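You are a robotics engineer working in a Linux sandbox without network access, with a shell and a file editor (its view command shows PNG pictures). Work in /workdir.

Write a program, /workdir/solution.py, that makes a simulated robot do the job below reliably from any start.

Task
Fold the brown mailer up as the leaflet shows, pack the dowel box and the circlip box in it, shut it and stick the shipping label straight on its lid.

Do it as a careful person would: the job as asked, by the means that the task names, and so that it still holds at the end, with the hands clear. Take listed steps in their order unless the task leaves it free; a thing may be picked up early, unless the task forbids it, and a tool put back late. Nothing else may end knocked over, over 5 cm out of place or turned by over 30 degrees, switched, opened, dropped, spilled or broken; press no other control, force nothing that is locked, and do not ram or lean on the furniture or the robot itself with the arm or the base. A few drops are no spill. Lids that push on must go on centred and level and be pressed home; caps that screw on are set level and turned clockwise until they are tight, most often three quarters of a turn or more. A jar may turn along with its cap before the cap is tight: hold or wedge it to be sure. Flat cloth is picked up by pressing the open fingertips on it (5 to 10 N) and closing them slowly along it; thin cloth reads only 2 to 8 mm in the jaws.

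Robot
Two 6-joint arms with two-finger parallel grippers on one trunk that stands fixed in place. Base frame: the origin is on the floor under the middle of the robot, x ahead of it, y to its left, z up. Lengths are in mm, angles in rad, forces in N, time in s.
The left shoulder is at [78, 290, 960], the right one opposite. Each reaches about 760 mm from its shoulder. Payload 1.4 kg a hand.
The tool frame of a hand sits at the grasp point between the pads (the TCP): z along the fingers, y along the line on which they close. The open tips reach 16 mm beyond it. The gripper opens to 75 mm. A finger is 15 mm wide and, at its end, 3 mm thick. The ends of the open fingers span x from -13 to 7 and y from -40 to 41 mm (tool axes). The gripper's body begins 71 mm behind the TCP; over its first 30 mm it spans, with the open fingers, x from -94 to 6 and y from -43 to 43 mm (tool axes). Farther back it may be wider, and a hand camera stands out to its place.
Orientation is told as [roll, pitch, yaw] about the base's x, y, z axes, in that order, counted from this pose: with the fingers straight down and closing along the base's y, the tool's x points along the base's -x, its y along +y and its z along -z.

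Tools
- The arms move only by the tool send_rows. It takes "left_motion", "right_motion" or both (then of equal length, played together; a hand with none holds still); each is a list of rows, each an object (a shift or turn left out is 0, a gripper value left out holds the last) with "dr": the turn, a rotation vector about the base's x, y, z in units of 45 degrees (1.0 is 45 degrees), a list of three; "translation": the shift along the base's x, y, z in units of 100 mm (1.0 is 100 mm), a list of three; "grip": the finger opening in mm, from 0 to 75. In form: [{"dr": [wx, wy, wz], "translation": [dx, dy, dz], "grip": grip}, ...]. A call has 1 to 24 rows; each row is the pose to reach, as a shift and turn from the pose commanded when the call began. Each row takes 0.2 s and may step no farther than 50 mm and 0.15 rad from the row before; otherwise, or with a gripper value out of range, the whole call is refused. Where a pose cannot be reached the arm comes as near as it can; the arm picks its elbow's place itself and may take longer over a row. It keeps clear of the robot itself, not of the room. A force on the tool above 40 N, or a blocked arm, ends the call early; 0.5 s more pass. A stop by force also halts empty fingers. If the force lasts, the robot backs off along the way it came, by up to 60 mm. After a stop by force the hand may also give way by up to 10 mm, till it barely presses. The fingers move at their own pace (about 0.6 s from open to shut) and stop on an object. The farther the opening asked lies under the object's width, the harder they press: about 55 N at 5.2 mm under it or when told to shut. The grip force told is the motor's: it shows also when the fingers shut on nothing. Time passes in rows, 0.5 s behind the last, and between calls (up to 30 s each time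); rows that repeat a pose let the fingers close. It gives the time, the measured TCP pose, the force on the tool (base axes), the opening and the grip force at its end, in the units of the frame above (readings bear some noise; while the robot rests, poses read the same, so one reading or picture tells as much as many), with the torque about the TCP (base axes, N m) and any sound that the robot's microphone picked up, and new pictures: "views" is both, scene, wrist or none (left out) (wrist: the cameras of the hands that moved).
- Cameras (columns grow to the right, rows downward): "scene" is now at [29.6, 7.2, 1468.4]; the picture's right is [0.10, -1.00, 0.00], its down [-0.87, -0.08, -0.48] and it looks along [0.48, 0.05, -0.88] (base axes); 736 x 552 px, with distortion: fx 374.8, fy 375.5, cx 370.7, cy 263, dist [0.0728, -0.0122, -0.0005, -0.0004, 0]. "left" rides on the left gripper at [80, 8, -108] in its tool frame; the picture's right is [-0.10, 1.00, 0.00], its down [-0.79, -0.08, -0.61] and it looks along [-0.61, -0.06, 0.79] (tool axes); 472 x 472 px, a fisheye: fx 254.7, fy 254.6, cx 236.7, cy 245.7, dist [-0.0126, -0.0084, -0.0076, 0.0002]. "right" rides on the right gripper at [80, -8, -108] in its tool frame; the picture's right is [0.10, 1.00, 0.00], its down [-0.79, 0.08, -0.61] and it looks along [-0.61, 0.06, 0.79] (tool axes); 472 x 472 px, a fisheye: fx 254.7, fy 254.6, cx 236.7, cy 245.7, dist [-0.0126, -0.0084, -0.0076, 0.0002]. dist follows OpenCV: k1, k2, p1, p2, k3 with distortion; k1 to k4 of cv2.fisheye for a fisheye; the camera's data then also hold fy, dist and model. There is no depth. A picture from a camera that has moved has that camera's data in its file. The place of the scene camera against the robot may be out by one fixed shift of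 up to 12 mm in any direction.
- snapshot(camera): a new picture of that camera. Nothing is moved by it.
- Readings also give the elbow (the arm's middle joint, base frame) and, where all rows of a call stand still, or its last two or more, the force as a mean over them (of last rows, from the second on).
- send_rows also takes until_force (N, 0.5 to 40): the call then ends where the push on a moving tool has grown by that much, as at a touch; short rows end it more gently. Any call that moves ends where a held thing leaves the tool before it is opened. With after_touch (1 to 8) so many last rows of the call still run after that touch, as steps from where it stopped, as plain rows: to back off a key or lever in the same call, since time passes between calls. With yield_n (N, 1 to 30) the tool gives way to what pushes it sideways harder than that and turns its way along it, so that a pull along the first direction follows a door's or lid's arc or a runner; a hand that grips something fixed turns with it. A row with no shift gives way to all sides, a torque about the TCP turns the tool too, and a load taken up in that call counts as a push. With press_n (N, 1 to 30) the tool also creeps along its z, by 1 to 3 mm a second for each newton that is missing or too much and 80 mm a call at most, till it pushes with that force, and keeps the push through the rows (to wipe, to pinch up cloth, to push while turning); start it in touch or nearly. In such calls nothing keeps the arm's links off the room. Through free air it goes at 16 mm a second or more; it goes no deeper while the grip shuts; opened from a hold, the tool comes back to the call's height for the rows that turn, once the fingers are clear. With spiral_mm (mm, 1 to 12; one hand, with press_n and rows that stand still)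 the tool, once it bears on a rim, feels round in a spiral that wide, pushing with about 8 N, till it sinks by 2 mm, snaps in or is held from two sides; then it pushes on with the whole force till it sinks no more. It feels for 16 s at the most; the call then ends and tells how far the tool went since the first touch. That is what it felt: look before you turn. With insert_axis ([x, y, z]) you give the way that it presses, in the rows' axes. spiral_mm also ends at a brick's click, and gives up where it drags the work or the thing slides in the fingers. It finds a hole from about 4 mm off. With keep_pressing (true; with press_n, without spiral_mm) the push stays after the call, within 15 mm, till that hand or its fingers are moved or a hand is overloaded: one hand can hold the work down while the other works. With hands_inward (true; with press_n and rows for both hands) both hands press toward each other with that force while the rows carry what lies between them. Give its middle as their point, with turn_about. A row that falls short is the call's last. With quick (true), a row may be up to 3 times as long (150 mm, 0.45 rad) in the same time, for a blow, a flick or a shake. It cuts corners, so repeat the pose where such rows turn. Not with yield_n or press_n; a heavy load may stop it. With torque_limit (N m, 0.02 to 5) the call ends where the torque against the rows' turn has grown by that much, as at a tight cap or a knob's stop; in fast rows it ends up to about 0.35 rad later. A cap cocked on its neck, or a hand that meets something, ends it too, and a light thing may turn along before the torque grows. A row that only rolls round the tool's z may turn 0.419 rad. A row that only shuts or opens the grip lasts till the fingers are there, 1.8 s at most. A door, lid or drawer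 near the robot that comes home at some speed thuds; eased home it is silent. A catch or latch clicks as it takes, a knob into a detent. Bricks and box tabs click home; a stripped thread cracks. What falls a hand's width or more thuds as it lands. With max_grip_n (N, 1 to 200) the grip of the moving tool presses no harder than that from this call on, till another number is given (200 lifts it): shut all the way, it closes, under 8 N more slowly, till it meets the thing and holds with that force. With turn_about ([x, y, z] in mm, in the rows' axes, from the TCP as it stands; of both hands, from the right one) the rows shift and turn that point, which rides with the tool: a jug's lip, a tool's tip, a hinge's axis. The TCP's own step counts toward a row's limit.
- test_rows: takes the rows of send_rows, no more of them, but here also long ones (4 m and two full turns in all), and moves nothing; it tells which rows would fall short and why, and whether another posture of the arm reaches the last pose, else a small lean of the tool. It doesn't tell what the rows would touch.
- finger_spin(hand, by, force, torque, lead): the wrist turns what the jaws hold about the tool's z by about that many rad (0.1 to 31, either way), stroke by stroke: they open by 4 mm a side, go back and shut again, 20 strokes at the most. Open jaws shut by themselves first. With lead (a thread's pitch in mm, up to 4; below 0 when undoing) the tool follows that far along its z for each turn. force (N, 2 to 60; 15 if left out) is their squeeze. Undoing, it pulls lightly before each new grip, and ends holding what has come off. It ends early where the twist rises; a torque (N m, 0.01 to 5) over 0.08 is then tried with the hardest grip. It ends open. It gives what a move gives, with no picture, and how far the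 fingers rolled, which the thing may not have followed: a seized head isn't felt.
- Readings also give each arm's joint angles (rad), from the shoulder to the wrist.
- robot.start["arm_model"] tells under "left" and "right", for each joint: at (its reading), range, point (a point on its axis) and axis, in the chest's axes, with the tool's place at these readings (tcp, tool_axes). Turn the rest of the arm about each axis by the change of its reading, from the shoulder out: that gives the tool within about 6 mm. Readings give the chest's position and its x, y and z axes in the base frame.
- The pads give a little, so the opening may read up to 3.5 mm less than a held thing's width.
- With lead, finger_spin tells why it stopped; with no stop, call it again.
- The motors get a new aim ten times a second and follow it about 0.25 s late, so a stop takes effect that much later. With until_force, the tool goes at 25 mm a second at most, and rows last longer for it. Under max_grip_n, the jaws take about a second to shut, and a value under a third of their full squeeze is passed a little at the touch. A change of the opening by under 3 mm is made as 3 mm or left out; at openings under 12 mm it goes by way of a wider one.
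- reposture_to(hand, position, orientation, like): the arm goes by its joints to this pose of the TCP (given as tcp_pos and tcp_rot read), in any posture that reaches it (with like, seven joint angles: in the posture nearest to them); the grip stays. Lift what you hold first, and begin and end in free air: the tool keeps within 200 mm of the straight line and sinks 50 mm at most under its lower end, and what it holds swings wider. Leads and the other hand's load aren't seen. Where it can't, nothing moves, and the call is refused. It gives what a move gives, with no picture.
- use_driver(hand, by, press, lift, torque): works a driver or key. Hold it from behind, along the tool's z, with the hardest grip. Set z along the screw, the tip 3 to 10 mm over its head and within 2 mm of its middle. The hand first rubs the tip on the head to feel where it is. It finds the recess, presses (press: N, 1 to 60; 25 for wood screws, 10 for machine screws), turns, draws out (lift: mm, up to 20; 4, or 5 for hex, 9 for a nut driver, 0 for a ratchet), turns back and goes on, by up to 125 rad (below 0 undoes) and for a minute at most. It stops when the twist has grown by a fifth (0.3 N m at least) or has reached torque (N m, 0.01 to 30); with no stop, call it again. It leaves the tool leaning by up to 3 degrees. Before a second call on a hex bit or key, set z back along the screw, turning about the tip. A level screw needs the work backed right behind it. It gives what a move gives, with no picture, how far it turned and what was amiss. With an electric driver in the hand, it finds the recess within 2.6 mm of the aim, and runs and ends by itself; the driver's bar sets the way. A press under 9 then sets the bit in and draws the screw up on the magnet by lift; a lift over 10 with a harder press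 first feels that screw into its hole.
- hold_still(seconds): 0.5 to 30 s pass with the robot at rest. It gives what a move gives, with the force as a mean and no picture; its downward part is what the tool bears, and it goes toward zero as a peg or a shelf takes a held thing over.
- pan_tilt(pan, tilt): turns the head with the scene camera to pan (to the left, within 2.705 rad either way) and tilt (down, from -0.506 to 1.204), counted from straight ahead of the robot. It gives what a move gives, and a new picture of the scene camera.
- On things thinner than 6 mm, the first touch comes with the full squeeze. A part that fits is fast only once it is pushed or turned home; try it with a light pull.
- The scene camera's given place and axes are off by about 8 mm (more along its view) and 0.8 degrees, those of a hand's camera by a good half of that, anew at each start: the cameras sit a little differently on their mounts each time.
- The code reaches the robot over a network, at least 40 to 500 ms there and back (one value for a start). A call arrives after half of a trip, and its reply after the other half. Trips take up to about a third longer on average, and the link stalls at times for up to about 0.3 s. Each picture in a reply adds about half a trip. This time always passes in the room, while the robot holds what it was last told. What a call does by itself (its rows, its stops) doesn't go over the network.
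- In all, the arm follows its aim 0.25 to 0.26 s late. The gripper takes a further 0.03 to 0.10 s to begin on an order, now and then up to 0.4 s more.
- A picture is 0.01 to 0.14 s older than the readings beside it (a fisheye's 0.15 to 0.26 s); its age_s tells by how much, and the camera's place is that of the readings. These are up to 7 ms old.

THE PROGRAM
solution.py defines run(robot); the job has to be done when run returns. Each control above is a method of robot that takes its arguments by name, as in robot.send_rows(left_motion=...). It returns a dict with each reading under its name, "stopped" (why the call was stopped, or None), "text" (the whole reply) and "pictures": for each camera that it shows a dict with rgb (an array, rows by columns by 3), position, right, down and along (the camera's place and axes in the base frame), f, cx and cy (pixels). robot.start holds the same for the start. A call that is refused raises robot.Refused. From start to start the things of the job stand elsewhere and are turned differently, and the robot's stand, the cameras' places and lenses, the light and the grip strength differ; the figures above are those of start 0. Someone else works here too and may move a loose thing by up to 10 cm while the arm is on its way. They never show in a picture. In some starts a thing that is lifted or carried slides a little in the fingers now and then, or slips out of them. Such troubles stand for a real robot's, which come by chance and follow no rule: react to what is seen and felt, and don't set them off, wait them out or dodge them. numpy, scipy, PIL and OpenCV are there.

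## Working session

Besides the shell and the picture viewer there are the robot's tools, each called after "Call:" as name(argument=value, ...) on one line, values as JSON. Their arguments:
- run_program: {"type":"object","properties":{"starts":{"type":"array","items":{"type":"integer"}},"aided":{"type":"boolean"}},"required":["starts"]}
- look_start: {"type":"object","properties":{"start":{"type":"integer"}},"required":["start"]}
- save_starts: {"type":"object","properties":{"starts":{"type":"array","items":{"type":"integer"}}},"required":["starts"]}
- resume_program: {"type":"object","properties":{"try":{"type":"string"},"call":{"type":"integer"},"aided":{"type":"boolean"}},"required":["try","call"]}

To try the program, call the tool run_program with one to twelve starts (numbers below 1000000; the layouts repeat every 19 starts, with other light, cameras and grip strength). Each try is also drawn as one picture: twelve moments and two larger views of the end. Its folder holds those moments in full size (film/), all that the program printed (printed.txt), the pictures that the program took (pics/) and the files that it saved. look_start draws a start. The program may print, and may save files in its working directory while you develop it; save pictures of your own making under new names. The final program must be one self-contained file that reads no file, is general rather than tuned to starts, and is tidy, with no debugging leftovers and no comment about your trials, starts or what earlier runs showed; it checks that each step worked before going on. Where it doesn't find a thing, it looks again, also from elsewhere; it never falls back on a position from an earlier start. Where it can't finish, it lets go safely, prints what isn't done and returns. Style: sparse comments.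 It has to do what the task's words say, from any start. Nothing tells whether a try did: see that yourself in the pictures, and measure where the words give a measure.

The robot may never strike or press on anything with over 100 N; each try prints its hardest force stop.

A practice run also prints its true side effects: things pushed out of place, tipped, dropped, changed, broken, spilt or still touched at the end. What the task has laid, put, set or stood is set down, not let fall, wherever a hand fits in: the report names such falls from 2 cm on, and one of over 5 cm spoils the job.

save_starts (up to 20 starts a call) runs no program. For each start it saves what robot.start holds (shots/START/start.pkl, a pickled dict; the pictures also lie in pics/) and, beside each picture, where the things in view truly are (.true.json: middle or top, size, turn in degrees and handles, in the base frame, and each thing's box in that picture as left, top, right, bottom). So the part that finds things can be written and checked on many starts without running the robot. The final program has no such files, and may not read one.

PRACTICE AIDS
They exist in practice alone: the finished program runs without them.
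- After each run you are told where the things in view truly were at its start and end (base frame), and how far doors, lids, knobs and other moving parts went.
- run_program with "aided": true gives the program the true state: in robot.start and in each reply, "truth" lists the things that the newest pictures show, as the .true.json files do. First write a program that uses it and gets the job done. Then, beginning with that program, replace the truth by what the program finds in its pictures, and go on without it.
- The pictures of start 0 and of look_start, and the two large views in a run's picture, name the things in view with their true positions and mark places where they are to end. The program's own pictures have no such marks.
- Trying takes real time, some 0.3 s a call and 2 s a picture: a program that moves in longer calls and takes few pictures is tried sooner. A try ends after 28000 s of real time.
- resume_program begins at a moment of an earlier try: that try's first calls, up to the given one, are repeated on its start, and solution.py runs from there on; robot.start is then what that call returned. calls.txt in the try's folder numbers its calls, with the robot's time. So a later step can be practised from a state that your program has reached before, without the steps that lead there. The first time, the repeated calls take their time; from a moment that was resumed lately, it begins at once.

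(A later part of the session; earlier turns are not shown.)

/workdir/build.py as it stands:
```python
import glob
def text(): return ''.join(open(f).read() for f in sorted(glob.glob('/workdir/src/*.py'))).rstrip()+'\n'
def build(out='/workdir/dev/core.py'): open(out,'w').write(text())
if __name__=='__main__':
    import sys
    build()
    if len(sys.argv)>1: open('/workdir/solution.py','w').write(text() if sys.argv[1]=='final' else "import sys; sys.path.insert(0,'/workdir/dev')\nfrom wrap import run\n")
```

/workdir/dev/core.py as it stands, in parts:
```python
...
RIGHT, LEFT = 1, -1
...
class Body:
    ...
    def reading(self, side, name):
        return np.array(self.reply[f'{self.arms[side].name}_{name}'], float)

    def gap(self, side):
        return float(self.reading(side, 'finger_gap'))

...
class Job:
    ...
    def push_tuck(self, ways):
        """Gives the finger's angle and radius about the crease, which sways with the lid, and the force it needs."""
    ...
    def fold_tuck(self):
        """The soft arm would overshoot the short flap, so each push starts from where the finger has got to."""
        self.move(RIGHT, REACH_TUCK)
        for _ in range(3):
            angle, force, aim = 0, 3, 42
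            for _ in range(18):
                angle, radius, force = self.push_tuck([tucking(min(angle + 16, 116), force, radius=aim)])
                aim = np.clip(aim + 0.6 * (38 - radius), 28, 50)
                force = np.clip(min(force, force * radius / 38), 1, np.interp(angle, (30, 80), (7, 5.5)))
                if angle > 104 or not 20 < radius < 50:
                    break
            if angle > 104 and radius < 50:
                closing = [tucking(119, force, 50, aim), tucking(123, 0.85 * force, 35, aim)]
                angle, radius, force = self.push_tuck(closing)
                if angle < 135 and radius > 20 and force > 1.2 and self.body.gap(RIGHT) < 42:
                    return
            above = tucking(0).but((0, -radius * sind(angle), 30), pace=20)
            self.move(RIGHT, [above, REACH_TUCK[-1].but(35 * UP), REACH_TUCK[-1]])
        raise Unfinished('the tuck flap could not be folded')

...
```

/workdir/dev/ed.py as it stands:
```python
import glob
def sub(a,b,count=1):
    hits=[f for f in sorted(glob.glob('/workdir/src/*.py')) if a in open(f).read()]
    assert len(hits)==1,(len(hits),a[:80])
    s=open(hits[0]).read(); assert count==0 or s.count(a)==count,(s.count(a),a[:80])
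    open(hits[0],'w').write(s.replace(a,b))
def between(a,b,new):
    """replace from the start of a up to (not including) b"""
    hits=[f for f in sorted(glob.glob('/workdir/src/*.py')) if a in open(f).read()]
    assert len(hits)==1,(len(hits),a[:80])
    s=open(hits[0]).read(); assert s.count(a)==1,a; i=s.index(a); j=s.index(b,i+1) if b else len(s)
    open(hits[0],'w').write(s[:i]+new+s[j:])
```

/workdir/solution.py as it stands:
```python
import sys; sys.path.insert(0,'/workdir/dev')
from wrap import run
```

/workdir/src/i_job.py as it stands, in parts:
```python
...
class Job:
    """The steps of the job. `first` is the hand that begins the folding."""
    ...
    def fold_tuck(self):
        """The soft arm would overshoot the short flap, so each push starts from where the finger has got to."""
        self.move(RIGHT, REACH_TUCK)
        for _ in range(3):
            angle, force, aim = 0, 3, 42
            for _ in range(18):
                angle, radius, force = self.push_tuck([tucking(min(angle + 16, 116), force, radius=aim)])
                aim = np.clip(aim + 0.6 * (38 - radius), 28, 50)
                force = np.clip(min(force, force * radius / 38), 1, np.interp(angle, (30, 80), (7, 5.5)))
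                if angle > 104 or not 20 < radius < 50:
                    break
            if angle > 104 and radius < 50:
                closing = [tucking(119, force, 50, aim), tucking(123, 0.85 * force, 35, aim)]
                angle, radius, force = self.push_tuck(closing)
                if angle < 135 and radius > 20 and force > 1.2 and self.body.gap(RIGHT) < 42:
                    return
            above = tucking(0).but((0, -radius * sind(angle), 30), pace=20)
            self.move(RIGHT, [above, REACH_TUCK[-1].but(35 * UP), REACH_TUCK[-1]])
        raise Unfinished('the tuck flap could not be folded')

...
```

Call:
resume_program(try="109_start78", call=253, aided=true)

```text
start 78: the program ran to its end; ended at 704 s after 26 calls; force stops 0; side effects: none; picture: runs/110_start78/film.png
truly, at the start (base frame, mm): brown mailer middle [426.0, -30.0, 741.0], turned -83.0 degrees; dowel box middle [580.0, -194.0, 748.0], turned 133.0 degrees; brown mailer inside top [430.0, -30.0, 743.0], turned -83.0 degrees; circlip box middle [374.0, -335.0, 749.0], turned -161.0 degrees; shipping label middle [502.0, 404.0, 815.0], turned -96.0 degrees; brown mailer left front ear middle [329.0, 67.0, 741.0], turned to -0.0 degrees (shut 90.0, open 0.0); brown mailer left wall top middle [406.0, 121.0, 741.0], turned to 0.0 degrees (shut 90.0, open 0.0); brown mailer left outer wall middle [410.0, 88.0, 741.0], turned to -0.0 degrees (shut 90.0, open 0.0); brown mailer left inner wall middle [401.0, 154.0, 741.0], turned to 0.0 degrees (shut 90.0, open 0.0); brown mailer front wall middle [342.0, -41.0, 741.0], turned to 0.0 degrees (shut 90.0, open 0.0); brown mailer right front ear middle [357.0, -149.0, 741.0], turned to -0.0 degrees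 (shut 90.0, open 0.0); brown mailer left back ear middle [494.0, 88.0, 741.0], turned to 0.0 degrees (shut 90.0, open 0.0); brown mailer right outer wall middle [441.0, -148.0, 741.0], turned to -0.0 degrees (shut 90.0, open 0.0); brown mailer right wall top middle [446.0, -182.0, 741.0], turned to 0.0 degrees (shut 90.0, open 0.0); brown mailer right inner wall middle [450.0, -215.0, 741.0], turned to 0.0 degrees (shut 90.0, open 0.0); brown mailer back wall middle [510.0, -19.0, 741.0], turned to -0.0 degrees (shut 90.0, open 0.0)
truly, at the end (base frame, mm): brown mailer middle [391.0, -5.0, 741.0], turned -88.0 degrees; dowel box middle [395.0, -33.0, 751.0], turned -178.0 degrees; brown mailer inside top [395.0, -5.0, 743.0], turned -88.0 degrees; circlip box middle [393.0, 27.0, 752.0], turned -179.0 degrees; shipping label middle [502.0, 404.0, 815.0], turned -96.0 degrees; brown mailer right wall top middle [393.0, -90.0, 802.0], turned to 91.6 degrees (shut 90.0, open 0.0); brown mailer left wall top middle [388.0, 81.0, 802.0], turned to 91.8 degrees (shut 90.0, open 0.0); brown mailer left back ear middle [418.0, 81.0, 770.0], turned to 89.5 degrees (shut 90.0, open 0.0); brown mailer left outer wall middle [388.0, 84.0, 772.0], turned to 89.5 degrees (shut 90.0, open 0.0); brown mailer right outer wall middle [393.0, -93.0, 772.0], turned to 89.5 degrees (shut 90.0, open 0.0); brown mailer right lid wing middle [391.0, -77.0, 788.0], turned to 101.6 degrees (shut 90.0, open 0.0); brown mailer left lid wing middle [387.0, 67.0, 788.0], turned to 103.2 degrees (shut 90.0, open 0.0); brown mailer left inner wall middle [389.0, 77.0, 772.0], turned to 87.5 degrees (shut 90.0, open 0.0); brown mailer right inner wall middle [393.0, -86.0, 772.0], turned to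 87.7 degrees (shut 90.0, open 0.0); brown mailer right front ear middle [362.0, -91.0, 771.0], turned to 89.5 degrees (shut 90.0, open 0.0); brown mailer right back ear middle [423.0, -89.0, 770.0], turned to 89.5 degrees (shut 90.0, open 0.0)
truly, parts that move: brown mailer left front ear turns from 90 (shut) to 0 (open) degrees: -0 at the start, -75.4 to 155.3 on the way, 89.5 at the end; brown mailer left wall top turns from 90 (shut) to 0 (open) degrees: 0 at the start, 0 to 99.1 on the way, 91.8 at the end; brown mailer left outer wall turns from 90 (shut) to 0 (open) degrees: -0 at the start, -0 to 90.4 on the way, 89.5 at the end; brown mailer left inner wall turns from 90 (shut) to 0 (open) degrees: 0 at the start, -2.7 to 106.1 on the way, 87.5 at the end; brown mailer front wall turns from 90 (shut) to 0 (open) degrees: 0 at the start, 0 to 160.2 on the way, 88.8 at the end; brown mailer right front ear turns from 90 (shut) to 0 (open) degrees: -0 at the start, -75.4 to 156.5 on the way, 89.5 at the end; brown mailer left back ear turns from 90 (shut) to 0 (open) degrees: 0 at the start, -29.6 to 128.6 on the way, 89.5 at the end; brown mailer right outer wall turns from 90 (shut) to 0 (open) degrees: -0 at the start, -0 to 90.5 on the way, 89.5 at the end
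end
```

```bash
cd /workdir; cat runs/110_start78/log.txt | sed -e 's#shut_lid/fold_tuck##; s#/push_tuck##; s/M[0-9]*,-*[0-9]*,-*[0-9]*//' | cut -c1-170 | head -50
```

```text
233 restored (np.float64(0.0020000000000000018), '/workdir/runs/109_start78', 252)
233 == 9 the wings t=589 real=1035
235 fold_wings/take_lid L[-62.  74. 117.] lag[-3. -1. -4.] f[-0.  1.  0.] g68.0  riw=88 rfe=90 rwt=92 liw=87 lfe=90 fw=91 lwt=92 low=90 row=90 lbe=90 rbe=90 lid=-26 bw=91
236 fold_wings/take_lid/pinch L[-62.  74. 117.] lag[-2. -4. -2.] f[-0.  0. -1.] g2.0  lid=-8
237 fold_wings/take_lid/hold/renew_hold L[-37.  54.  62.] lag[-7.  2. -9.] f[-1.  2. 17.] g2.0  lid=0
238   fit card [406.  -7. -95.] share 0.81 err 4.8,-4.4,-1.2  [1]
240 fold_wings/fold_wing R[116.  76. 118.] lag[ 2. -5. -3.] f[0. 0. 0.] g60.0  
241 fold_wings/fold_wing R[ 51.  38. 118.] lag[ 9. -4. -7.] f[ 3. -2.  0.] g18.0  rlw=150
242 fold_wings/fold_wing/pinch R[ 51.  52. 118.] lag[ 8. -4. -7.] f[ 2. -2. -0.] g5.4  rlw=172
243 fold_wings/fold_wing/hold/renew_hold R[31. 54. 62.] lag[ 13. -10. -15.] f[ 5. -0. 21.] g5.2  
244 fold_wings/release L[-165.   44.  160.] lag[-2. -3. -2.] f[-1. -2. -1.] g60.0  
245 fold_wings L[-200.   20.  190.] lag[-2. -2. -3.] f[-0.  2.  0.] g60.0  
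246   fit card [405.  -7. -95.] share 0.79 err 5.4,-4.9,-0.5  [1]
248 fold_wings/fold_wing L[-116.   76.  128.] lag[-4. -2. -6.] f[ 1. -0.  0.] g60.0  
249 fold_wings/fold_wing L[-51.  38. 128.] lag[-11.  -2.  -3.] f[-3. -1.  0.] g17.6  llw=136
250 fold_wings/fold_wing/pinch L[-51.  53. 128.] lag[-10.  -3.  -3.] f[-5. -1. -0.] g3.6  llw=172
251 fold_wings/fold_wing/hold/renew_hold L[-31.  54.  62.] lag[-12.  -4.  -7.] f[-5.  0. 16.] g3.6  
251 -- live from here
252 fold_wings/release R[165.  42. 158.] lag[  1.  -7. -10.] f[-0. -1. -1.] g60.4  rlw=102
253   fit card [406.  -9. -94.] share 0.79 err 5.0,-4.6,-0.6  [1]
253 == 10 shutting the lid t=647 real=1039
254  R[ 15.  72. 204.] lag[ 2. -4. -4.] f[-2.  3.  1.] g68.4 holdlag[-12.  -3.  -6.] F=0.0  
255  R[ 15.  38. 207.] lag[  1.   4. -11.] f[ 1.  6. -0.] g68.0 holdlag[-13.  -5.  -7.] F=3.0  tf=13
255     tuck angle 9 radius 30.1 need 3.3
256  R[ 15.  27. 209.] lag[  2.  13. -12.] f[-1.  6.  0.] g68.0 holdlag[-12.  -5.  -6.] F=2.7  
256     tuck angle 12 radius 31.1 need 4.3
257  R[ 15.  23. 211.] lag[  2.  13. -14.] f[ 0.  6. -1.] g68.0 holdlag[-12.  -6.  -6.] F=3.5  
257     tuck angle 16 radius 31.5 need 4.9
258  R[ 15.  19. 209.] lag[  3.  16. -13.] f[0. 6. 1.] g68.0 holdlag[-12.  -6.  -6.] F=4.1  
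258     tuck angle 19 radius 31.3 need 5.7
259  R[ 15.  16. 208.] lag[  3.  17. -12.] f[-1.  6.  1.] g67.8 holdlag[-12.  -6.  -6.] F=4.7  lid=3 tf=18
259     tuck angle 21 radius 31.5 need 6.4
260  R[ 15.  14. 207.] lag[  3.  16. -12.] f[-0.  7.  2.] g67.8 holdlag[-12.  -7.  -7.] F=5.3  tf=21
260     tuck angle 27 radius 31.1 need 6.7
261  R[ 15.  10. 204.] lag[  3.  17. -10.] f[1. 8. 2.] g67.8 holdlag[-12.  -7.  -7.] F=5.5  tf=28
261     tuck angle 33 radius 31.8 need 6.9
262  R[ 15.   6. 200.] lag[  3.  14. -11.] f[-1.  6.  3.] g67.8 holdlag[-12.  -7.  -7.] F=5.8  tf=41
262     tuck angle 46 radius 31.9 need 6.3
263  R[ 15.  -1. 190.] lag[ 3. 17. -8.] f[2. 3. 3.] g68.0 holdlag[-12.  -8.  -7.] F=5.3  tf=55
263     tuck angle 60 radius 31.1 need 5.7
264  R[ 15.  -6. 179.] lag[ 3. 12. -7.] f[-0.  4.  3.] g68.0 holdlag[-12.  -7.  -6.] F=4.7  tf=77
264     tuck angle 82 radius 36.7 need 4.2
265  R[ 15.  -7. 160.] lag[ 3. 13. -2.] f[-0.  2.  4.] g68.2 holdlag[-12.  -7.  -7.] F=4.1  tf=99
265     tuck angle 104 radius 37.9 need 3.4
266  R[ 15.   1. 140.] lag[ 2. 11.  7.] f[3. 1. 8.] g36.4 holdlag[-12.  -7.  -7.] F=2.9  tf=116
266     tuck angle 122 radius 37.6 need 3.8
267 shut_lid R[ 15.   8. 116.] lag[ 4. -1. -2.] f[ 2. -2.  2.] g36.0 L[-31.  54.  62.] lag[-7. -5. -8.] f[-5. -1. 11.] g3.6  lid=44
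268 shut_lid L[-165.   19.  146.] lag[-2. -3. -2.] f[ 1.  0. -1.] g24.4  llw=110
270 shut_lid L[ 0. 79. 42.] lag[-2. -3.  3.] f[ 1.  2. -0.] g0.0  
271   fit card [410. -13. -91.] share 0.95 err 5.4,-4.6,-0.7  [1]
```

```bash
cd /workdir && sed -i 's/aim = np.clip(aim + 0.6 \* (38 - radius), 28, 50)/aim = np.clip(aim + 0.6 * (38 - radius), 28, 47)/' src/i_job.py && python build.py dev && cat > /tmp/patch1.py <<'EOF'
_pt2=Job.push_tuck
S.fails=1
def pt2(self,ways):
    a,r,f=_pt2(self,ways)
    if len(ways)==2 and S.fails: S.fails-=1; return a,r,0
    return a,r,f
Job.push_tuck=pt2
EOF
echo '{"until":11,"patch":"/tmp/patch1.py"}' > dev/cfg.json
```

```text
(no output)
```

Call:
resume_program(try="109_start78", call=253, aided=true)

```text
start 78: the program ran to its end; ended at 715 s after 31 calls; force stops 0; side effects: none; picture: runs/111_start78/film.png
truly, at the start (base frame, mm): brown mailer middle [426.0, -30.0, 741.0], turned -83.0 degrees; dowel box middle [580.0, -194.0, 748.0], turned 133.0 degrees; brown mailer inside top [430.0, -30.0, 743.0], turned -83.0 degrees; circlip box middle [374.0, -335.0, 749.0], turned -161.0 degrees; shipping label middle [502.0, 404.0, 815.0], turned -96.0 degrees; brown mailer left front ear middle [329.0, 67.0, 741.0], turned to -0.0 degrees (shut 90.0, open 0.0); brown mailer left wall top middle [406.0, 121.0, 741.0], turned to 0.0 degrees (shut 90.0, open 0.0); brown mailer left outer wall middle [410.0, 88.0, 741.0], turned to -0.0 degrees (shut 90.0, open 0.0); brown mailer left inner wall middle [401.0, 154.0, 741.0], turned to 0.0 degrees (shut 90.0, open 0.0); brown mailer front wall middle [342.0, -41.0, 741.0], turned to 0.0 degrees (shut 90.0, open 0.0); brown mailer right front ear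 middle [357.0, -149.0, 741.0], turned to -0.0 degrees (shut 90.0, open 0.0); brown mailer left back ear middle [494.0, 88.0, 741.0], turned to 0.0 degrees (shut 90.0, open 0.0); brown mailer right outer wall middle [441.0, -148.0, 741.0], turned to -0.0 degrees (shut 90.0, open 0.0); brown mailer right wall top middle [446.0, -182.0, 741.0], turned to 0.0 degrees (shut 90.0, open 0.0); brown mailer right inner wall middle [450.0, -215.0, 741.0], turned to 0.0 degrees (shut 90.0, open 0.0); brown mailer back wall middle [510.0, -19.0, 741.0], turned to -0.0 degrees (shut 90.0, open 0.0)
truly, at the end (base frame, mm): brown mailer middle [402.0, -11.0, 741.0], turned -88.0 degrees; dowel box middle [405.0, -39.0, 751.0], turned -178.0 degrees; brown mailer inside top [406.0, -11.0, 743.0], turned -88.0 degrees; circlip box middle [403.0, 21.0, 752.0], turned -178.0 degrees; shipping label middle [502.0, 404.0, 815.0], turned -96.0 degrees; brown mailer right wall top middle [405.0, -96.0, 802.0], turned to 91.6 degrees (shut 90.0, open 0.0); brown mailer left wall top middle [400.0, 74.0, 802.0], turned to 91.7 degrees (shut 90.0, open 0.0); brown mailer right outer wall middle [405.0, -99.0, 772.0], turned to 89.6 degrees (shut 90.0, open 0.0); brown mailer left outer wall middle [399.0, 78.0, 772.0], turned to 89.6 degrees (shut 90.0, open 0.0); brown mailer right inner wall middle [405.0, -92.0, 772.0], turned to 87.7 degrees (shut 90.0, open 0.0); brown mailer right lid wing middle [405.0, -83.0, 778.0], turned to 101.7 degrees (shut 90.0, open 0.0); brown mailer left inner wall middle [400.0, 71.0, 772.0], turned to 87.6 degrees (shut 90.0, open 0.0); brown mailer right back ear middle [434.0, -95.0, 770.0], turned to 89.5 degrees (shut 90.0, open 0.0); brown mailer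 left lid wing middle [401.0, 61.0, 778.0], turned to 103.2 degrees (shut 90.0, open 0.0); brown mailer lid middle [402.0, -11.0, 800.0], turned to 91.3 degrees (shut 90.0, open 0.0); brown mailer back wall middle [455.0, -9.0, 772.0], turned to 91.2 degrees (shut 90.0, open 0.0)
truly, parts that move: brown mailer left front ear turns from 90 (shut) to 0 (open) degrees: -0 at the start, -0 to -0 on the way, -0 at the end; brown mailer left wall top turns from 90 (shut) to 0 (open) degrees: 0 at the start, 0 to 92 on the way, 91.7 at the end; brown mailer left outer wall turns from 90 (shut) to 0 (open) degrees: -0 at the start, -0 to 89.6 on the way, 89.6 at the end; brown mailer left inner wall turns from 90 (shut) to 0 (open) degrees: 0 at the start, 0 to 87.6 on the way, 87.6 at the end; brown mailer front wall turns from 90 (shut) to 0 (open) degrees: 0 at the start, 0 to 90.5 on the way, 89.2 at the end; brown mailer right front ear turns from 90 (shut) to 0 (open) degrees: -0 at the start, -0 to -0 on the way, -0 at the end; brown mailer left back ear turns from 90 (shut) to 0 (open) degrees: 0 at the start, 0 to 0 on the way, 0 at the end; brown mailer right outer wall turns from 90 (shut) to 0 (open) degrees: -0 at the start, -0 to 89.6 on the way, 89.6 at the end
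end
```

```bash
cd /workdir; sed -n '/== 10/,$p' runs/111_start78/log.txt | sed -e 's#shut_lid/fold_tuck##; s#/push_tuck##; s/M[0-9]*,-*[0-9]*,-*[0-9]*//' | cut -c1-170 | head -70
```

```text
253 == 10 shutting the lid t=647 real=8
254  R[ 15.  72. 204.] lag[ 1. -6. -5.] f[ 1. -3. -1.] g68.4 holdlag[-12.  -3.  -6.] F=0.0  
255  R[ 15.  38. 207.] lag[  1.   4. -10.] f[2. 4. 0.] g68.0 holdlag[-12.  -5.  -6.] F=3.0  tf=14
255     tuck angle 9 radius 30.9 need 3.3
256  R[ 15.  27. 209.] lag[  1.  13. -12.] f[-0.  6. -1.] g68.0 holdlag[-12.  -6.  -6.] F=2.7  
256     tuck angle 11 radius 30.7 need 4.3
257  R[ 15.  24. 209.] lag[  2.  13. -12.] f[1. 6. 0.] g68.0 holdlag[-12.  -6.  -6.] F=3.5  
257     tuck angle 16 radius 31.5 need 4.9
258  R[ 15.  21. 207.] lag[  2.  15. -10.] f[1. 6. 1.] g68.0 holdlag[-12.  -6.  -7.] F=4.1  
258     tuck angle 17 radius 31.2 need 5.8
259  R[ 15.  19. 206.] lag[  2.  14. -10.] f[1. 6. 2.] g67.8 holdlag[-12.  -6.  -7.] F=4.8  tf=19
259     tuck angle 22 radius 31.3 need 6.3
260  R[ 15.  16. 204.] lag[ 2. 15. -9.] f[-0.  7.  2.] g67.8 holdlag[-12.  -6.  -7.] F=5.1  lid=3 tf=23
260     tuck angle 26 radius 31.8 need 6.7
261  R[ 15.  13. 202.] lag[  1.  12. -10.] f[1. 7. 3.] g67.8 holdlag[-12.  -7.  -7.] F=5.6  tf=32
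261     tuck angle 37 radius 31.5 need 6.4
262  R[ 15.   7. 196.] lag[  2.  12. -10.] f[-1.  6.  3.] g67.8 holdlag[-12.  -6.  -7.] F=5.3  tf=49
262     tuck angle 54 radius 31.8 need 5.5
263  R[ 15.   1. 183.] lag[ 1. 13. -6.] f[0. 4. 4.] g68.0 holdlag[-12.  -7.  -7.] F=4.6  tf=69
263     tuck angle 71 radius 31.2 need 4.6
264  R[ 15.  -4. 169.] lag[ 2. 16. -2.] f[0. 4. 4.] g68.0 holdlag[-12.  -7.  -7.] F=3.7  tf=86
264     tuck angle 90 radius 30.6 need 3.7
265  R[ 15.  -2. 154.] lag[ 1. 16.  6.] f[1. 2. 6.] g68.2 holdlag[-11.  -7.  -6.] F=3.0  tf=99
265     tuck angle 104 radius 30.3 need 3.5
266  R[ 15.   4. 141.] lag[-0. 10.  7.] f[3. 1. 7.] g35.8 holdlag[-11.  -6.  -6.] F=2.4  tf=116
266     tuck angle 120 radius 36.5 need 3.3
267  R[ 15.  72. 204.] lag[ 1. -6. -9.] f[-1.  1. -0.] g68.0 holdlag[-11.  -5.  -7.] F=0.0  lid=0 tf=54
268  R[ 15.  36. 207.] lag[  3. -22. -11.] f[-1.  0. -0.] g68.0 holdlag[-12.  -3.  -6.] F=3.0  
268     tuck angle 51 radius 47.3 need -1.7
269  R[ 15.  18. 181.] lag[ 2. -9. -6.] f[-0.  1.  2.] g68.0 holdlag[-11.  -4.  -6.] F=1.0  tf=81
269     tuck angle 78 radius 41.4 need -0.9
270  R[ 15.  15. 164.] lag[ 2. -7. -4.] f[-0. -0.  4.] g68.0 holdlag[-11.  -4.  -6.] F=1.0  tf=99
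270     tuck angle 100 radius 42.6 need 0.1
271  R[ 15.  21. 153.] lag[  3. -11.  -0.] f[ 1. -1.  2.] g68.0 holdlag[-11.  -4.  -7.] F=1.0  tf=108
271     tuck angle 110 radius 41.3 need 1.5
272  R[ 15.  25. 151.] lag[-2. -5. -0.] f[ 1. -0.  4.] g35.0 holdlag[-11.  -4.  -7.] F=1.3  tf=116
272     tuck angle 119 radius 34.6 need 1.4
273 shut_lid R[ 15.   8. 116.] lag[ 1. -2. -2.] f[ 1. -2.  4.] g34.6 L[-31.  54.  62.] lag[-7. -4. -8.] f[-2.  1.  9.] g3.6  lid=46
274 shut_lid L[-165.   19.  146.] lag[-1. -3. -5.] f[ 1. -0. -0.] g24.2  llw=103
276 shut_lid L[ 0. 79. 42.] lag[-2. -1.  3.] f[-1. -3.  0.] g0.0  
277   fit card [412. -14. -90.] share 0.95 err 4.8,-5.0,-0.4  [1]
278 shut_lid R[  8. -25.  75.] lag[ 3. -5. -8.] f[1. 1. 3.] g50.0 L[-0. 59. 42.] lag[-4. -1. -4.] f[-0.  1.  0.] g0.0  lid=86 tf=93
279 shut_lid R[  7. -32.  64.] lag[ 5. -5. -6.] f[ 2. -1. 14.] g50.0  lid=91 tf=88
280 shut_lid R[  7. -21. 104.] lag[ 0. -7. -9.] f[-1. -0. -0.] g49.8 L[-190.   70.  110.] lag[-1. -4. -6.] f[-0. -2. -0.] g0.0  
282   fit card [407. -15. -89.] share 0.93 err 5.2,-4.3,-0.8  [1]
283   fit card [408. -17. -90.] share 1.00 err 6.1,-6.4,-1.5  [1]
283   like 90 88 6593
283   like 72 90 5988
283   like 60 75 5333
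283   like 60 10 5086
283 == end riw=88 rfe=90 rwt=92 liw=88 lfe=90 fw=89 lwt=92 low=90 row=90 lbe=90 rbe=90 rlw=102 lid=91 bw=91 tf=88 llw=103 {'dowel box': ([405.0, -39.0, 751.0], -178.0, 0)
```

```bash
cd /workdir && cat > /tmp/e.py <<'EOF'
import sys; sys.path.insert(0,'dev')
from ed import *
sub('''                angle, radius, force = self.push_tuck(closing)
                if angle < 135 and radius > 20 and force > 1.2 and self.body.gap(RIGHT) < 42:
''','''                angle, radius, _ = self.push_tuck(closing)
                if radius > 20 and self.body.reading(RIGHT, 'force')[2] > 1.8 and self.body.gap(RIGHT) < 42:
''')
EOF
python /tmp/e.py; echo '{}' > dev/cfg.json; awk 'length>120' src/*.py; python build.py final; python -c "import ast;ast.parse(open('solution.py').read())"; head -30 solution.py; rm -rf /tmp/src_112; cp -r src /tmp/src_112; df -h /workdir | tail -1
```

```text
"""Folds a die-cut mailer, packs two boxes in it, shuts it and labels it.

Lengths are in mm, forces in N and angles in degrees (joint angles in rad).
The mailer's frame lies on the table under the middle of its floor, with X to
its right, Y toward its lid and Z up. Hand paths are written for the right hand
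in that frame and mirrored for the left one.
"""
import re
from contextlib import suppress
from copy import copy
from functools import cache
from itertools import chain, permutations, product

import cv2
import numpy as np
from scipy.ndimage import map_coordinates
from scipy.optimize import least_squares, lsq_linear
from scipy.spatial import cKDTree
from scipy.spatial.transform import Rotation

TABLE = 740.0
RIGHT, LEFT = 1, -1
SIDES = (RIGHT, LEFT)
UP = np.array([0, 0, 1.0])


class Unfinished(Exception):
    """A step that could not be completed."""


/dev/vda        252G   12G   70G  15% /
```

Call:
run_program(starts=[114,115,116,117,118,119,120,121,122,123,124,125], aided=false)

```text
start 114: the program ran to its end; ended at 765 s after 345 calls; force stops 0; side effects: none; picture: runs/112_start114/film.png
truly, at the start (base frame, mm): brown mailer middle [323.0, 43.0, 741.0], turned -91.0 degrees; dowel box middle [564.0, -256.0, 748.0], turned -102.0 degrees; brown mailer inside top [327.0, 42.0, 743.0], turned -91.0 degrees; circlip box middle [464.0, -216.0, 749.0], turned -3.0 degrees; shipping label middle [511.0, 326.0, 815.0], turned -60.0 degrees; brown mailer left outer wall middle [325.0, 162.0, 741.0], turned to -0.0 degrees (shut 90.0, open 0.0); brown mailer left wall top middle [326.0, 195.0, 741.0], turned to 0.0 degrees (shut 90.0, open 0.0); brown mailer left front ear middle [242.0, 153.0, 741.0], turned to -0.0 degrees (shut 90.0, open 0.0); brown mailer left inner wall middle [326.0, 229.0, 741.0], turned to 0.0 degrees (shut 90.0, open 0.0); brown mailer left back ear middle [408.0, 150.0, 741.0], turned to 0.0 degrees (shut 90.0, open 0.0); brown mailer front wall middle [239.0, 44.0, 741.0], turned to 0.0 degrees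 (shut 90.0, open 0.0); brown mailer back wall middle [408.0, 41.0, 741.0], turned to -0.0 degrees (shut 90.0, open 0.0); brown mailer left lid wing middle [493.0, 139.0, 741.0], turned to 0.0 degrees (shut 90.0, open 0.0); brown mailer lid middle [491.0, 40.0, 741.0], turned to -0.0 degrees (shut 90.0, open 0.0); brown mailer right front ear middle [238.0, -65.0, 741.0], turned to -0.0 degrees (shut 90.0, open 0.0); brown mailer right outer wall middle [321.0, -76.0, 741.0], turned to -0.0 degrees (shut 90.0, open 0.0)
truly, at the end (base frame, mm): brown mailer middle [373.0, 7.0, 741.0], turned -88.0 degrees; brown mailer inside top [377.0, 7.0, 743.0], turned -88.0 degrees; shipping label middle [377.0, -14.0, 802.0], turned -89.0 degrees; lead boot middle [249.0, 545.0, 749.0], turned -90.0 degrees; lead boot middle [249.0, 600.0, 749.0], turned -90.0 degrees; ignition lead middle [400.0, 539.0, 745.0]; lead boot middle [249.0, 655.0, 749.0], turned -90.0 degrees; ignition lead middle [400.0, 594.0, 745.0]; ignition lead middle [400.0, 649.0, 745.0]; label feeder middle [549.0, 348.0, 777.0], turned -60.0 degrees; lead boot middle [551.0, 545.0, 749.0], turned -90.0 degrees; brown mailer left wall top middle [370.0, 92.0, 803.0], turned to 83.5 degrees (shut 90.0, open 0.0); brown mailer left front ear middle [340.0, 91.0, 771.0], turned to 89.5 degrees (shut 90.0, open 0.0); brown mailer right wall top middle [376.0, -78.0, 802.0], turned to 90.8 degrees (shut 90.0, open 0.0); brown mailer left outer wall middle [370.0, 95.0, 772.0], turned to 89.6 degrees (shut 90.0, open 0.0); lead boot middle [551.0, 600.0, 749.0], turned -90.0 degrees
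truly, parts that move: brown mailer left outer wall turns from 90 (shut) to 0 (open) degrees: -0 at the start, -0 to 90.4 on the way, 89.6 at the end; brown mailer left wall top turns from 90 (shut) to 0 (open) degrees: 0 at the start, 0 to 98.8 on the way, 83.5 at the end; brown mailer left front ear turns from 90 (shut) to 0 (open) degrees: -0 at the start, -74.2 to 156.2 on the way, 89.5 at the end; brown mailer left inner wall turns from 90 (shut) to 0 (open) degrees: 0 at the start, 0 to 99.7 on the way, 95.7 at the end; brown mailer left back ear turns from 90 (shut) to 0 (open) degrees: 0 at the start, -28 to 154.5 on the way, 89.5 at the end; brown mailer front wall turns from 90 (shut) to 0 (open) degrees: 0 at the start, 0 to 159.8 on the way, 89.4 at the end; brown mailer back wall turns from 90 (shut) to 0 (open) degrees: -0 at the start, -0 to 148.6 on the way, 91.1 at the end; brown mailer left lid wing turns from 90 (shut) to 0 (open) degrees: 0 at the start, -1.5 to 172 on the way, 103.1 at the end
The mailer is folded, packed, shut and labelled.

start 115: the program ran to its end; ended at 837 s after 355 calls; force stops 0; side effects: none; picture: runs/112_start115/film.png
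truly, at the start (base frame, mm): brown mailer middle [459.0, 17.0, 741.0], turned 153.0 degrees; dowel box middle [549.0, -294.0, 748.0], turned 144.0 degrees; brown mailer inside top [457.0, 13.0, 743.0], turned 153.0 degrees; circlip box middle [353.0, -437.0, 749.0], turned -11.0 degrees; shipping label middle [518.0, 240.0, 815.0], turned -90.0 degrees; brown mailer right wall top middle [322.0, 85.0, 741.0], turned to 0.0 degrees (shut 90.0, open 0.0); brown mailer right inner wall middle [292.0, 100.0, 741.0], turned to 0.0 degrees (shut 90.0, open 0.0); brown mailer tuck flap middle [349.0, -204.0, 741.0], turned to -0.0 degrees (shut 90.0, open 0.0); brown mailer right outer wall middle [352.0, 70.0, 741.0], turned to -0.0 degrees (shut 90.0, open 0.0); brown mailer right front ear middle [399.0, 140.0, 741.0], turned to -0.0 degrees (shut 90.0, open 0.0); brown mailer lid middle [384.0, -133.0, 741.0], turned to -0.0 degrees (shut 90.0, open 0.0); brown mailer right back ear middle [325.0, -9.0, 741.0], turned to 0.0 degrees (shut 90.0, open 0.0); brown mailer left lid wing middle [473.0, -178.0, 741.0], turned to 0.0 degrees (shut 90.0, open 0.0); brown mailer right lid wing middle [295.0, -89.0, 741.0], turned to 0.0 degrees (shut 90.0, open 0.0); brown mailer front wall middle [497.0, 92.0, 741.0], turned to 0.0 degrees (shut 90.0, open 0.0); brown mailer back wall middle [421.0, -59.0, 741.0], turned to -0.0 degrees (shut 90.0, open 0.0)
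truly, at the end (base frame, mm): brown mailer middle [389.0, -12.0, 741.0], turned -92.0 degrees; brown mailer inside top [393.0, -12.0, 743.0], turned -92.0 degrees; shipping label middle [389.0, -30.0, 802.0], turned -92.0 degrees; lead boot middle [299.0, 445.0, 749.0], turned -90.0 degrees; lead boot middle [299.0, 500.0, 749.0], turned -90.0 degrees; lead boot middle [299.0, 555.0, 749.0], turned -90.0 degrees; ignition lead middle [450.0, 439.0, 745.0]; ignition lead middle [450.0, 494.0, 745.0]; ignition lead middle [450.0, 549.0, 745.0]; brown mailer right wall top middle [386.0, -97.0, 802.0], turned to 92.2 degrees (shut 90.0, open 0.0); brown mailer right front ear middle [356.0, -96.0, 771.0], turned to 89.5 degrees (shut 90.0, open 0.0); brown mailer right outer wall middle [386.0, -100.0, 772.0], turned to 89.6 degrees (shut 90.0, open 0.0); brown mailer right inner wall middle [386.0, -93.0, 772.0], turned to 87.2 degrees (shut 90.0, open 0.0); brown mailer right back ear middle [416.0, -98.0, 770.0], turned to 89.5 degrees (shut 90.0, open 0.0); lead boot middle [601.0, 445.0, 749.0], turned -90.0 degrees; brown mailer left wall top middle [391.0, 73.0, 803.0], turned to 87.3 degrees (shut 90.0, open 0.0)
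truly, parts that move: brown mailer right wall top turns from 90 (shut) to 0 (open) degrees: 0 at the start, 0 to 98.8 on the way, 92.2 at the end; brown mailer right inner wall turns from 90 (shut) to 0 (open) degrees: 0 at the start, 0 to 110.3 on the way, 87.2 at the end; brown mailer tuck flap turns from 90 (shut) to 0 (open) degrees: -0 at the start, -0 to 115.6 on the way, 88.1 at the end; brown mailer right outer wall turns from 90 (shut) to 0 (open) degrees: -0 at the start, -0 to 90.4 on the way, 89.6 at the end; brown mailer right front ear turns from 90 (shut) to 0 (open) degrees: -0 at the start, -73.7 to 154.8 on the way, 89.5 at the end; brown mailer lid turns from 90 (shut) to 0 (open) degrees: -0 at the start, -57 to 91.5 on the way, 91.4 at the end; brown mailer right back ear turns from 90 (shut) to 0 (open) degrees: 0 at the start, -30.2 to 134.5 on the way, 89.5 at the end; brown mailer left lid wing turns from 90 (shut) to 0 (open) degrees: 0 at the start, -1.5 to 172 on the way, 103.1 at the end
The mailer is folded, packed, shut and labelled.

start 116: the program ran to its end; ended at 720 s after 323 calls; force stops 0; side effects: none; picture: runs/112_start116/film.png
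truly, at the start (base frame, mm): brown mailer middle [426.0, -30.0, 741.0], turned -83.0 degrees; dowel box middle [580.0, -194.0, 748.0], turned 133.0 degrees; brown mailer inside top [430.0, -30.0, 743.0], turned -83.0 degrees; circlip box middle [374.0, -335.0, 749.0], turned -161.0 degrees; shipping label middle [502.0, 404.0, 815.0], turned -96.0 degrees; brown mailer right front ear middle [357.0, -149.0, 741.0], turned to -0.0 degrees (shut 90.0, open 0.0); brown mailer front wall middle [342.0, -41.0, 741.0], turned to 0.0 degrees (shut 90.0, open 0.0); brown mailer left front ear middle [329.0, 67.0, 741.0], turned to -0.0 degrees (shut 90.0, open 0.0); brown mailer right outer wall middle [441.0, -148.0, 741.0], turned to -0.0 degrees (shut 90.0, open 0.0); brown mailer right wall top middle [446.0, -182.0, 741.0], turned to 0.0 degrees (shut 90.0, open 0.0); brown mailer right inner wall middle [450.0, -215.0, 741.0], turned to 0.0 degrees (shut 90.0, open 0.0); brown mailer left outer wall middle [410.0, 88.0, 741.0], turned to -0.0 degrees (shut 90.0, open 0.0); brown mailer left wall top middle [406.0, 121.0, 741.0], turned to 0.0 degrees (shut 90.0, open 0.0); brown mailer left inner wall middle [401.0, 154.0, 741.0], turned to 0.0 degrees (shut 90.0, open 0.0); brown mailer right back ear middle [522.0, -127.0, 741.0], turned to 0.0 degrees (shut 90.0, open 0.0); brown mailer back wall middle [510.0, -19.0, 741.0], turned to -0.0 degrees (shut 90.0, open 0.0)
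truly, at the end (base frame, mm): brown mailer middle [399.0, -10.0, 741.0], turned -90.0 degrees; brown mailer inside top [403.0, -10.0, 743.0], turned -90.0 degrees; circlip box middle [397.0, 25.0, 752.0], turned -180.0 degrees; shipping label middle [402.0, -26.0, 802.0], turned -90.0 degrees; lead boot middle [349.0, 545.0, 749.0], turned -90.0 degrees; lead boot middle [349.0, 600.0, 749.0], turned -90.0 degrees; lead boot middle [349.0, 655.0, 749.0], turned -90.0 degrees; ignition lead middle [500.0, 539.0, 745.0]; label feeder middle [545.0, 399.0, 777.0], turned -97.0 degrees; ignition lead middle [500.0, 594.0, 745.0]; brown mailer right wall top middle [399.0, -95.0, 802.0], turned to 91.9 degrees (shut 90.0, open 0.0); ignition lead middle [500.0, 649.0, 745.0]; brown mailer right front ear middle [368.0, -95.0, 771.0], turned to 89.5 degrees (shut 90.0, open 0.0); brown mailer right outer wall middle [399.0, -99.0, 772.0], turned to 89.6 degrees (shut 90.0, open 0.0); brown mailer right inner wall middle [399.0, -91.0, 772.0], turned to 87.5 degrees (shut 90.0, open 0.0); brown mailer right lid wing middle [400.0, -82.0, 778.0], turned to 102.4 degrees (shut 90.0, open 0.0)
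truly, parts that move: brown mailer right front ear turns from 90 (shut) to 0 (open) degrees: -0 at the start, -74.3 to 155.7 on the way, 89.5 at the end; brown mailer front wall turns from 90 (shut) to 0 (open) degrees: 0 at the start, 0 to 159.9 on the way, 89.3 at the end; brown mailer left front ear turns from 90 (shut) to 0 (open) degrees: -0 at the start, -74.3 to 154.9 on the way, 89.5 at the end; brown mailer right outer wall turns from 90 (shut) to 0 (open) degrees: -0 at the start, -0 to 90.5 on the way, 89.6 at the end; brown mailer right wall top turns from 90 (shut) to 0 (open) degrees: 0 at the start, 0 to 98.9 on the way, 91.9 at the end; brown mailer right inner wall turns from 90 (shut) to 0 (open) degrees: 0 at the start, 0 to 109.1 on the way, 87.5 at the end; brown mailer left outer wall turns from 90 (shut) to 0 (open) degrees: -0 at the start, -0 to 90.4 on the way, 89.6 at the end; brown mailer left wall top turns from 90 (shut) to 0 (open) degrees: 0 at the start, 0 to 97.5 on the way, 91.7 at the end
The mailer is folded, packed, shut and labelled.

start 117: the program ran to its end; ended at 771 s after 353 calls; force stops 0; side effects: none; picture: runs/112_start117/film.png
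truly, at the start (base frame, mm): brown mailer middle [405.0, -4.0, 741.0], turned 164.0 degrees; dowel box middle [577.0, -271.0, 748.0], turned -169.0 degrees; brown mailer inside top [404.0, -8.0, 743.0], turned 164.0 degrees; circlip box middle [307.0, -302.0, 749.0], turned 154.0 degrees; shipping label middle [455.0, 355.0, 815.0], turned -127.0 degrees; brown mailer lid middle [358.0, -165.0, 741.0], turned to -0.0 degrees (shut 90.0, open 0.0); brown mailer right front ear middle [323.0, 106.0, 741.0], turned to -0.0 degrees (shut 90.0, open 0.0); brown mailer tuck flap middle [336.0, -241.0, 741.0], turned to -0.0 degrees (shut 90.0, open 0.0); brown mailer back wall middle [381.0, -85.0, 741.0], turned to -0.0 degrees (shut 90.0, open 0.0); brown mailer right lid wing middle [263.0, -137.0, 741.0], turned to 0.0 degrees (shut 90.0, open 0.0); brown mailer left lid wing middle [454.0, -192.0, 741.0], turned to 0.0 degrees (shut 90.0, open 0.0); brown mailer right outer wall middle [290.0, 29.0, 741.0], turned to -0.0 degrees (shut 90.0, open 0.0); brown mailer right wall top middle [258.0, 39.0, 741.0], turned to 0.0 degrees (shut 90.0, open 0.0); brown mailer right inner wall middle [226.0, 48.0, 741.0], turned to 0.0 degrees (shut 90.0, open 0.0); brown mailer front wall middle [428.0, 77.0, 741.0], turned to 0.0 degrees (shut 90.0, open 0.0); brown mailer right back ear middle [277.0, -53.0, 741.0], turned to 0.0 degrees (shut 90.0, open 0.0)
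truly, at the end (base frame, mm): brown mailer middle [413.0, -10.0, 741.0], turned -87.0 degrees; brown mailer inside top [417.0, -9.0, 743.0], turned -87.0 degrees; circlip box middle [419.0, 25.0, 752.0], turned -178.0 degrees; shipping label middle [417.0, -23.0, 802.0], turned -86.0 degrees; lead boot middle [249.0, 495.0, 749.0], turned -90.0 degrees; lead boot middle [249.0, 550.0, 749.0], turned -90.0 degrees; lead boot middle [249.0, 605.0, 749.0], turned -90.0 degrees; ignition lead middle [400.0, 489.0, 745.0]; ignition lead middle [400.0, 544.0, 745.0]; ignition lead middle [400.0, 599.0, 745.0]; label feeder middle [489.0, 329.0, 777.0], turned -127.0 degrees; lead boot middle [551.0, 495.0, 749.0], turned -90.0 degrees; lead boot middle [551.0, 550.0, 749.0], turned -90.0 degrees; brown mailer right wall top middle [418.0, -95.0, 802.0], turned to 91.5 degrees (shut 90.0, open 0.0); lead boot middle [551.0, 605.0, 749.0], turned -90.0 degrees; brown mailer right front ear middle [388.0, -97.0, 771.0], turned to 89.5 degrees (shut 90.0, open 0.0)
truly, parts that move: brown mailer lid turns from 90 (shut) to 0 (open) degrees: -0 at the start, -56.6 to 91.5 on the way, 91.5 at the end; brown mailer right front ear turns from 90 (shut) to 0 (open) degrees: -0 at the start, -74.9 to 157.3 on the way, 89.5 at the end; brown mailer tuck flap turns from 90 (shut) to 0 (open) degrees: -0 at the start, -0 to 115.5 on the way, 88.1 at the end; brown mailer back wall turns from 90 (shut) to 0 (open) degrees: -0 at the start, -0 to 149.1 on the way, 91.1 at the end; brown mailer right lid wing turns from 90 (shut) to 0 (open) degrees: 0 at the start, -1.5 to 172 on the way, 103.1 at the end; brown mailer left lid wing turns from 90 (shut) to 0 (open) degrees: 0 at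 the start, -1.5 to 172 on the way, 103.1 at the end; brown mailer right outer wall turns from 90 (shut) to 0 (open) degrees: -0 at the start, -0 to 90.4 on the way, 89.6 at the end; brown mailer right wall top turns from 90 (shut) to 0 (open) degrees: 0 at the start, 0 to 99.2 on the way, 91.5 at the end
The mailer is folded, packed, shut and labelled.

start 118: the program ran to its end; ended at 258 s after 124 calls; force stops 0; side effects: none; picture: runs/112_start118/film.png
truly, at the start (base frame, mm): brown mailer middle [354.0, -57.0, 741.0], turned -100.0 degrees; dowel box middle [518.0, -352.0, 748.0], turned -79.0 degrees; brown mailer inside top [358.0, -57.0, 743.0], turned -100.0 degrees; circlip box middle [320.0, -363.0, 749.0], turned -121.0 degrees; shipping label middle [444.0, 198.0, 815.0], turned -74.0 degrees; lead boot middle [249.0, 445.0, 749.0], turned -90.0 degrees; brown mailer right inner wall middle [321.0, -240.0, 741.0], turned to 0.0 degrees (shut 90.0, open 0.0); brown mailer right wall top middle [327.0, -207.0, 741.0], turned to 0.0 degrees (shut 90.0, open 0.0); lead boot middle [249.0, 500.0, 749.0], turned -90.0 degrees; ignition lead middle [400.0, 439.0, 745.0]; brown mailer right outer wall middle [333.0, -174.0, 741.0], turned to -0.0 degrees (shut 90.0, open 0.0); brown mailer right front ear middle [253.0, -149.0, 741.0], turned to -0.0 degrees (shut 90.0, open 0.0); ignition lead middle [400.0, 494.0, 745.0]; lead boot middle [249.0, 555.0, 749.0], turned -90.0 degrees; brown mailer right back ear middle [417.0, -178.0, 741.0], turned to 0.0 degrees (shut 90.0, open 0.0); ignition lead middle [400.0, 549.0, 745.0]
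truly, at the end (base frame, mm): brown mailer middle [291.0, 5.0, 751.0], turned -98.0 degrees; dowel box middle [523.0, -415.0, 748.0], turned -179.0 degrees; brown mailer inside top [295.0, 4.0, 752.0], turned -98.0 degrees; circlip box middle [322.0, -397.0, 749.0], turned -90.0 degrees; shipping label middle [444.0, 198.0, 815.0], turned -74.0 degrees; brown mailer left front ear middle [240.0, 115.0, 792.0], turned to -43.3 degrees (shut 90.0, open 0.0); brown mailer front wall middle [242.0, 11.0, 790.0], turned to 87.8 degrees (shut 90.0, open 0.0); brown mailer left outer wall middle [307.0, 123.0, 751.0], turned to 0.1 degrees (shut 90.0, open 0.0); brown mailer left wall top middle [311.0, 156.0, 751.0], turned to -0.0 degrees (shut 90.0, open 0.0); brown mailer left inner wall middle [316.0, 189.0, 751.0], turned to -0.0 degrees (shut 90.0, open 0.0); brown mailer left back ear middle [387.0, 102.0, 742.0], turned to 0.2 degrees (shut 90.0, open 0.0); brown mailer right front ear middle [212.0, -88.0, 792.0], turned to -43.3 degrees (shut 90.0, open 0.0); brown mailer back wall middle [374.0, -6.0, 742.0], turned to 11.3 degrees (shut 90.0, open 0.0); brown mailer right inner wall middle [266.0, -180.0, 751.0], turned to 0.0 degrees (shut 90.0, open 0.0); brown mailer right outer wall middle [275.0, -113.0, 751.0], turned to 0.2 degrees (shut 90.0, open 0.0); brown mailer right wall top middle [270.0, -147.0, 751.0], turned to 0.0 degrees (shut 90.0, open 0.0)
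truly, parts that move: brown mailer right inner wall turns from 90 (shut) to 0 (open) degrees: 0 at the start, 0 to 0 on the way, 0 at the end; brown mailer right wall top turns from 90 (shut) to 0 (open) degrees: 0 at the start, 0 to 0 on the way, 0 at the end; brown mailer right outer wall turns from 90 (shut) to 0 (open) degrees: -0 at the start, -0 to 0.5 on the way, 0.2 at the end; brown mailer right front ear turns from 90 (shut) to 0 (open) degrees: -0 at the start, -77.3 to 0.1 on the way, -43.3 at the end; brown mailer right back ear turns from 90 (shut) to 0 (open) degrees: 0 at the start, 0 to 0.2 on the way, 0.2 at the end; brown mailer left front ear turns from 90 (shut) to 0 (open) degrees: -0 at the start, -77.3 to -0 on the way, -43.3 at the end; brown mailer front wall turns from 90 (shut) to 0 (open) degrees: 0 at the start, 0 to 160.8 on the way, 87.8 at the end; brown mailer left wall top turns from 90 (shut) to 0 (open) degrees: 0 at the start, 0 to 0 on the way, -0 at the end
Stopped because the back wall could not be raised. Not done: the back wall, the ears, one side, the other side, packing, the wings, shutting the lid, the label.

start 119: the program ran to its end; ended at 457 s after 190 calls; force stops 0; side effects: none; picture: runs/112_start119/film.png
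truly, at the start (base frame, mm): brown mailer middle [460.0, 105.0, 741.0], turned -105.0 degrees; dowel box middle [629.0, -118.0, 748.0], turned -35.0 degrees; brown mailer inside top [463.0, 104.0, 743.0], turned -105.0 degrees; circlip box middle [600.0, -224.0, 749.0], turned -100.0 degrees; shipping label middle [566.0, 466.0, 815.0], turned -122.0 degrees; brown mailer left front ear middle [408.0, 232.0, 741.0], turned to -0.0 degrees (shut 90.0, open 0.0); brown mailer front wall middle [378.0, 128.0, 741.0], turned to 0.0 degrees (shut 90.0, open 0.0); brown mailer left outer wall middle [491.0, 220.0, 741.0], turned to -0.0 degrees (shut 90.0, open 0.0); brown mailer left wall top middle [500.0, 253.0, 741.0], turned to 0.0 degrees (shut 90.0, open 0.0); brown mailer left inner wall middle [509.0, 285.0, 741.0], turned to 0.0 degrees (shut 90.0, open 0.0); brown mailer left back ear middle [568.0, 188.0, 741.0], turned to 0.0 degrees (shut 90.0, open 0.0); brown mailer right front ear middle [351.0, 22.0, 741.0], turned to -0.0 degrees (shut 90.0, open 0.0); brown mailer back wall middle [541.0, 83.0, 741.0], turned to -0.0 degrees (shut 90.0, open 0.0); brown mailer right outer wall middle [428.0, -10.0, 741.0], turned to -0.0 degrees (shut 90.0, open 0.0); label feeder middle [603.0, 443.0, 777.0], turned -122.0 degrees; brown mailer left lid wing middle [648.0, 156.0, 741.0], turned to 0.0 degrees (shut 90.0, open 0.0)
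truly, at the end (base frame, mm): brown mailer middle [410.0, -92.0, 742.0], turned -80.0 degrees; dowel box middle [629.0, -118.0, 748.0], turned -35.0 degrees; brown mailer inside top [414.0, -91.0, 743.0], turned -80.0 degrees; circlip box middle [538.0, -238.0, 749.0], turned -85.0 degrees; shipping label middle [566.0, 466.0, 815.0], turned -122.0 degrees; brown mailer left lid wing middle [484.0, 22.0, 848.0], turned to 0.9 degrees (shut 90.0, open 0.0); brown mailer tuck flap middle [537.0, -69.0, 918.0], turned to 1.2 degrees (shut 90.0, open 0.0); brown mailer lid middle [501.0, -76.0, 847.0], turned to -14.6 degrees (shut 90.0, open 0.0); brown mailer left back ear middle [432.0, -1.0, 775.0], turned to 87.6 degrees (shut 90.0, open 0.0); brown mailer back wall middle [470.0, -81.0, 771.0], turned to 76.8 degrees (shut 90.0, open 0.0); brown mailer left front ear middle [366.0, -13.0, 770.0], turned to 88.0 degrees (shut 90.0, open 0.0); brown mailer right lid wing middle [519.0, -174.0, 847.0], turned to -1.2 degrees (shut 90.0, open 0.0); brown mailer left outer wall middle [390.0, 25.0, 742.0], turned to -0.0 degrees (shut 90.0, open 0.0); brown mailer left wall top middle [384.0, 59.0, 742.0], turned to 0.1 degrees (shut 90.0, open 0.0); brown mailer left inner wall middle [378.0, 91.0, 742.0], turned to -0.0 degrees (shut 90.0, open 0.0); brown mailer front wall middle [358.0, -101.0, 772.0], turned to 90.9 degrees (shut 90.0, open 0.0)
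truly, parts that move: brown mailer left front ear turns from 90 (shut) to 0 (open) degrees: -0 at the start, -76 to 153.4 on the way, 88 at the end; brown mailer front wall turns from 90 (shut) to 0 (open) degrees: 0 at the start, 0 to 160.4 on the way, 90.9 at the end; brown mailer left outer wall turns from 90 (shut) to 0 (open) degrees: -0 at the start, -0 to 1 on the way, -0 at the end; brown mailer left wall top turns from 90 (shut) to 0 (open) degrees: 0 at the start, 0 to 0.3 on the way, 0.1 at the end; brown mailer left inner wall turns from 90 (shut) to 0 (open) degrees: 0 at the start, 0 to 0 on the way, -0 at the end; brown mailer left back ear turns from 90 (shut) to 0 (open) degrees: 0 at the start, -8.2 to 153.1 on the way, 87.6 at the end; brown mailer right front ear turns from 90 (shut) to 0 (open) degrees: -0 at the start, -76 to 150.3 on the way, 86 at the end; brown mailer back wall turns from 90 (shut) to 0 (open) degrees: -0 at the start, -0 to 140.3 on the way, 76.8 at the end
Stopped because a side wall could not be lifted. Not done: one side, the other side, packing, the wings, shutting the lid, the label.

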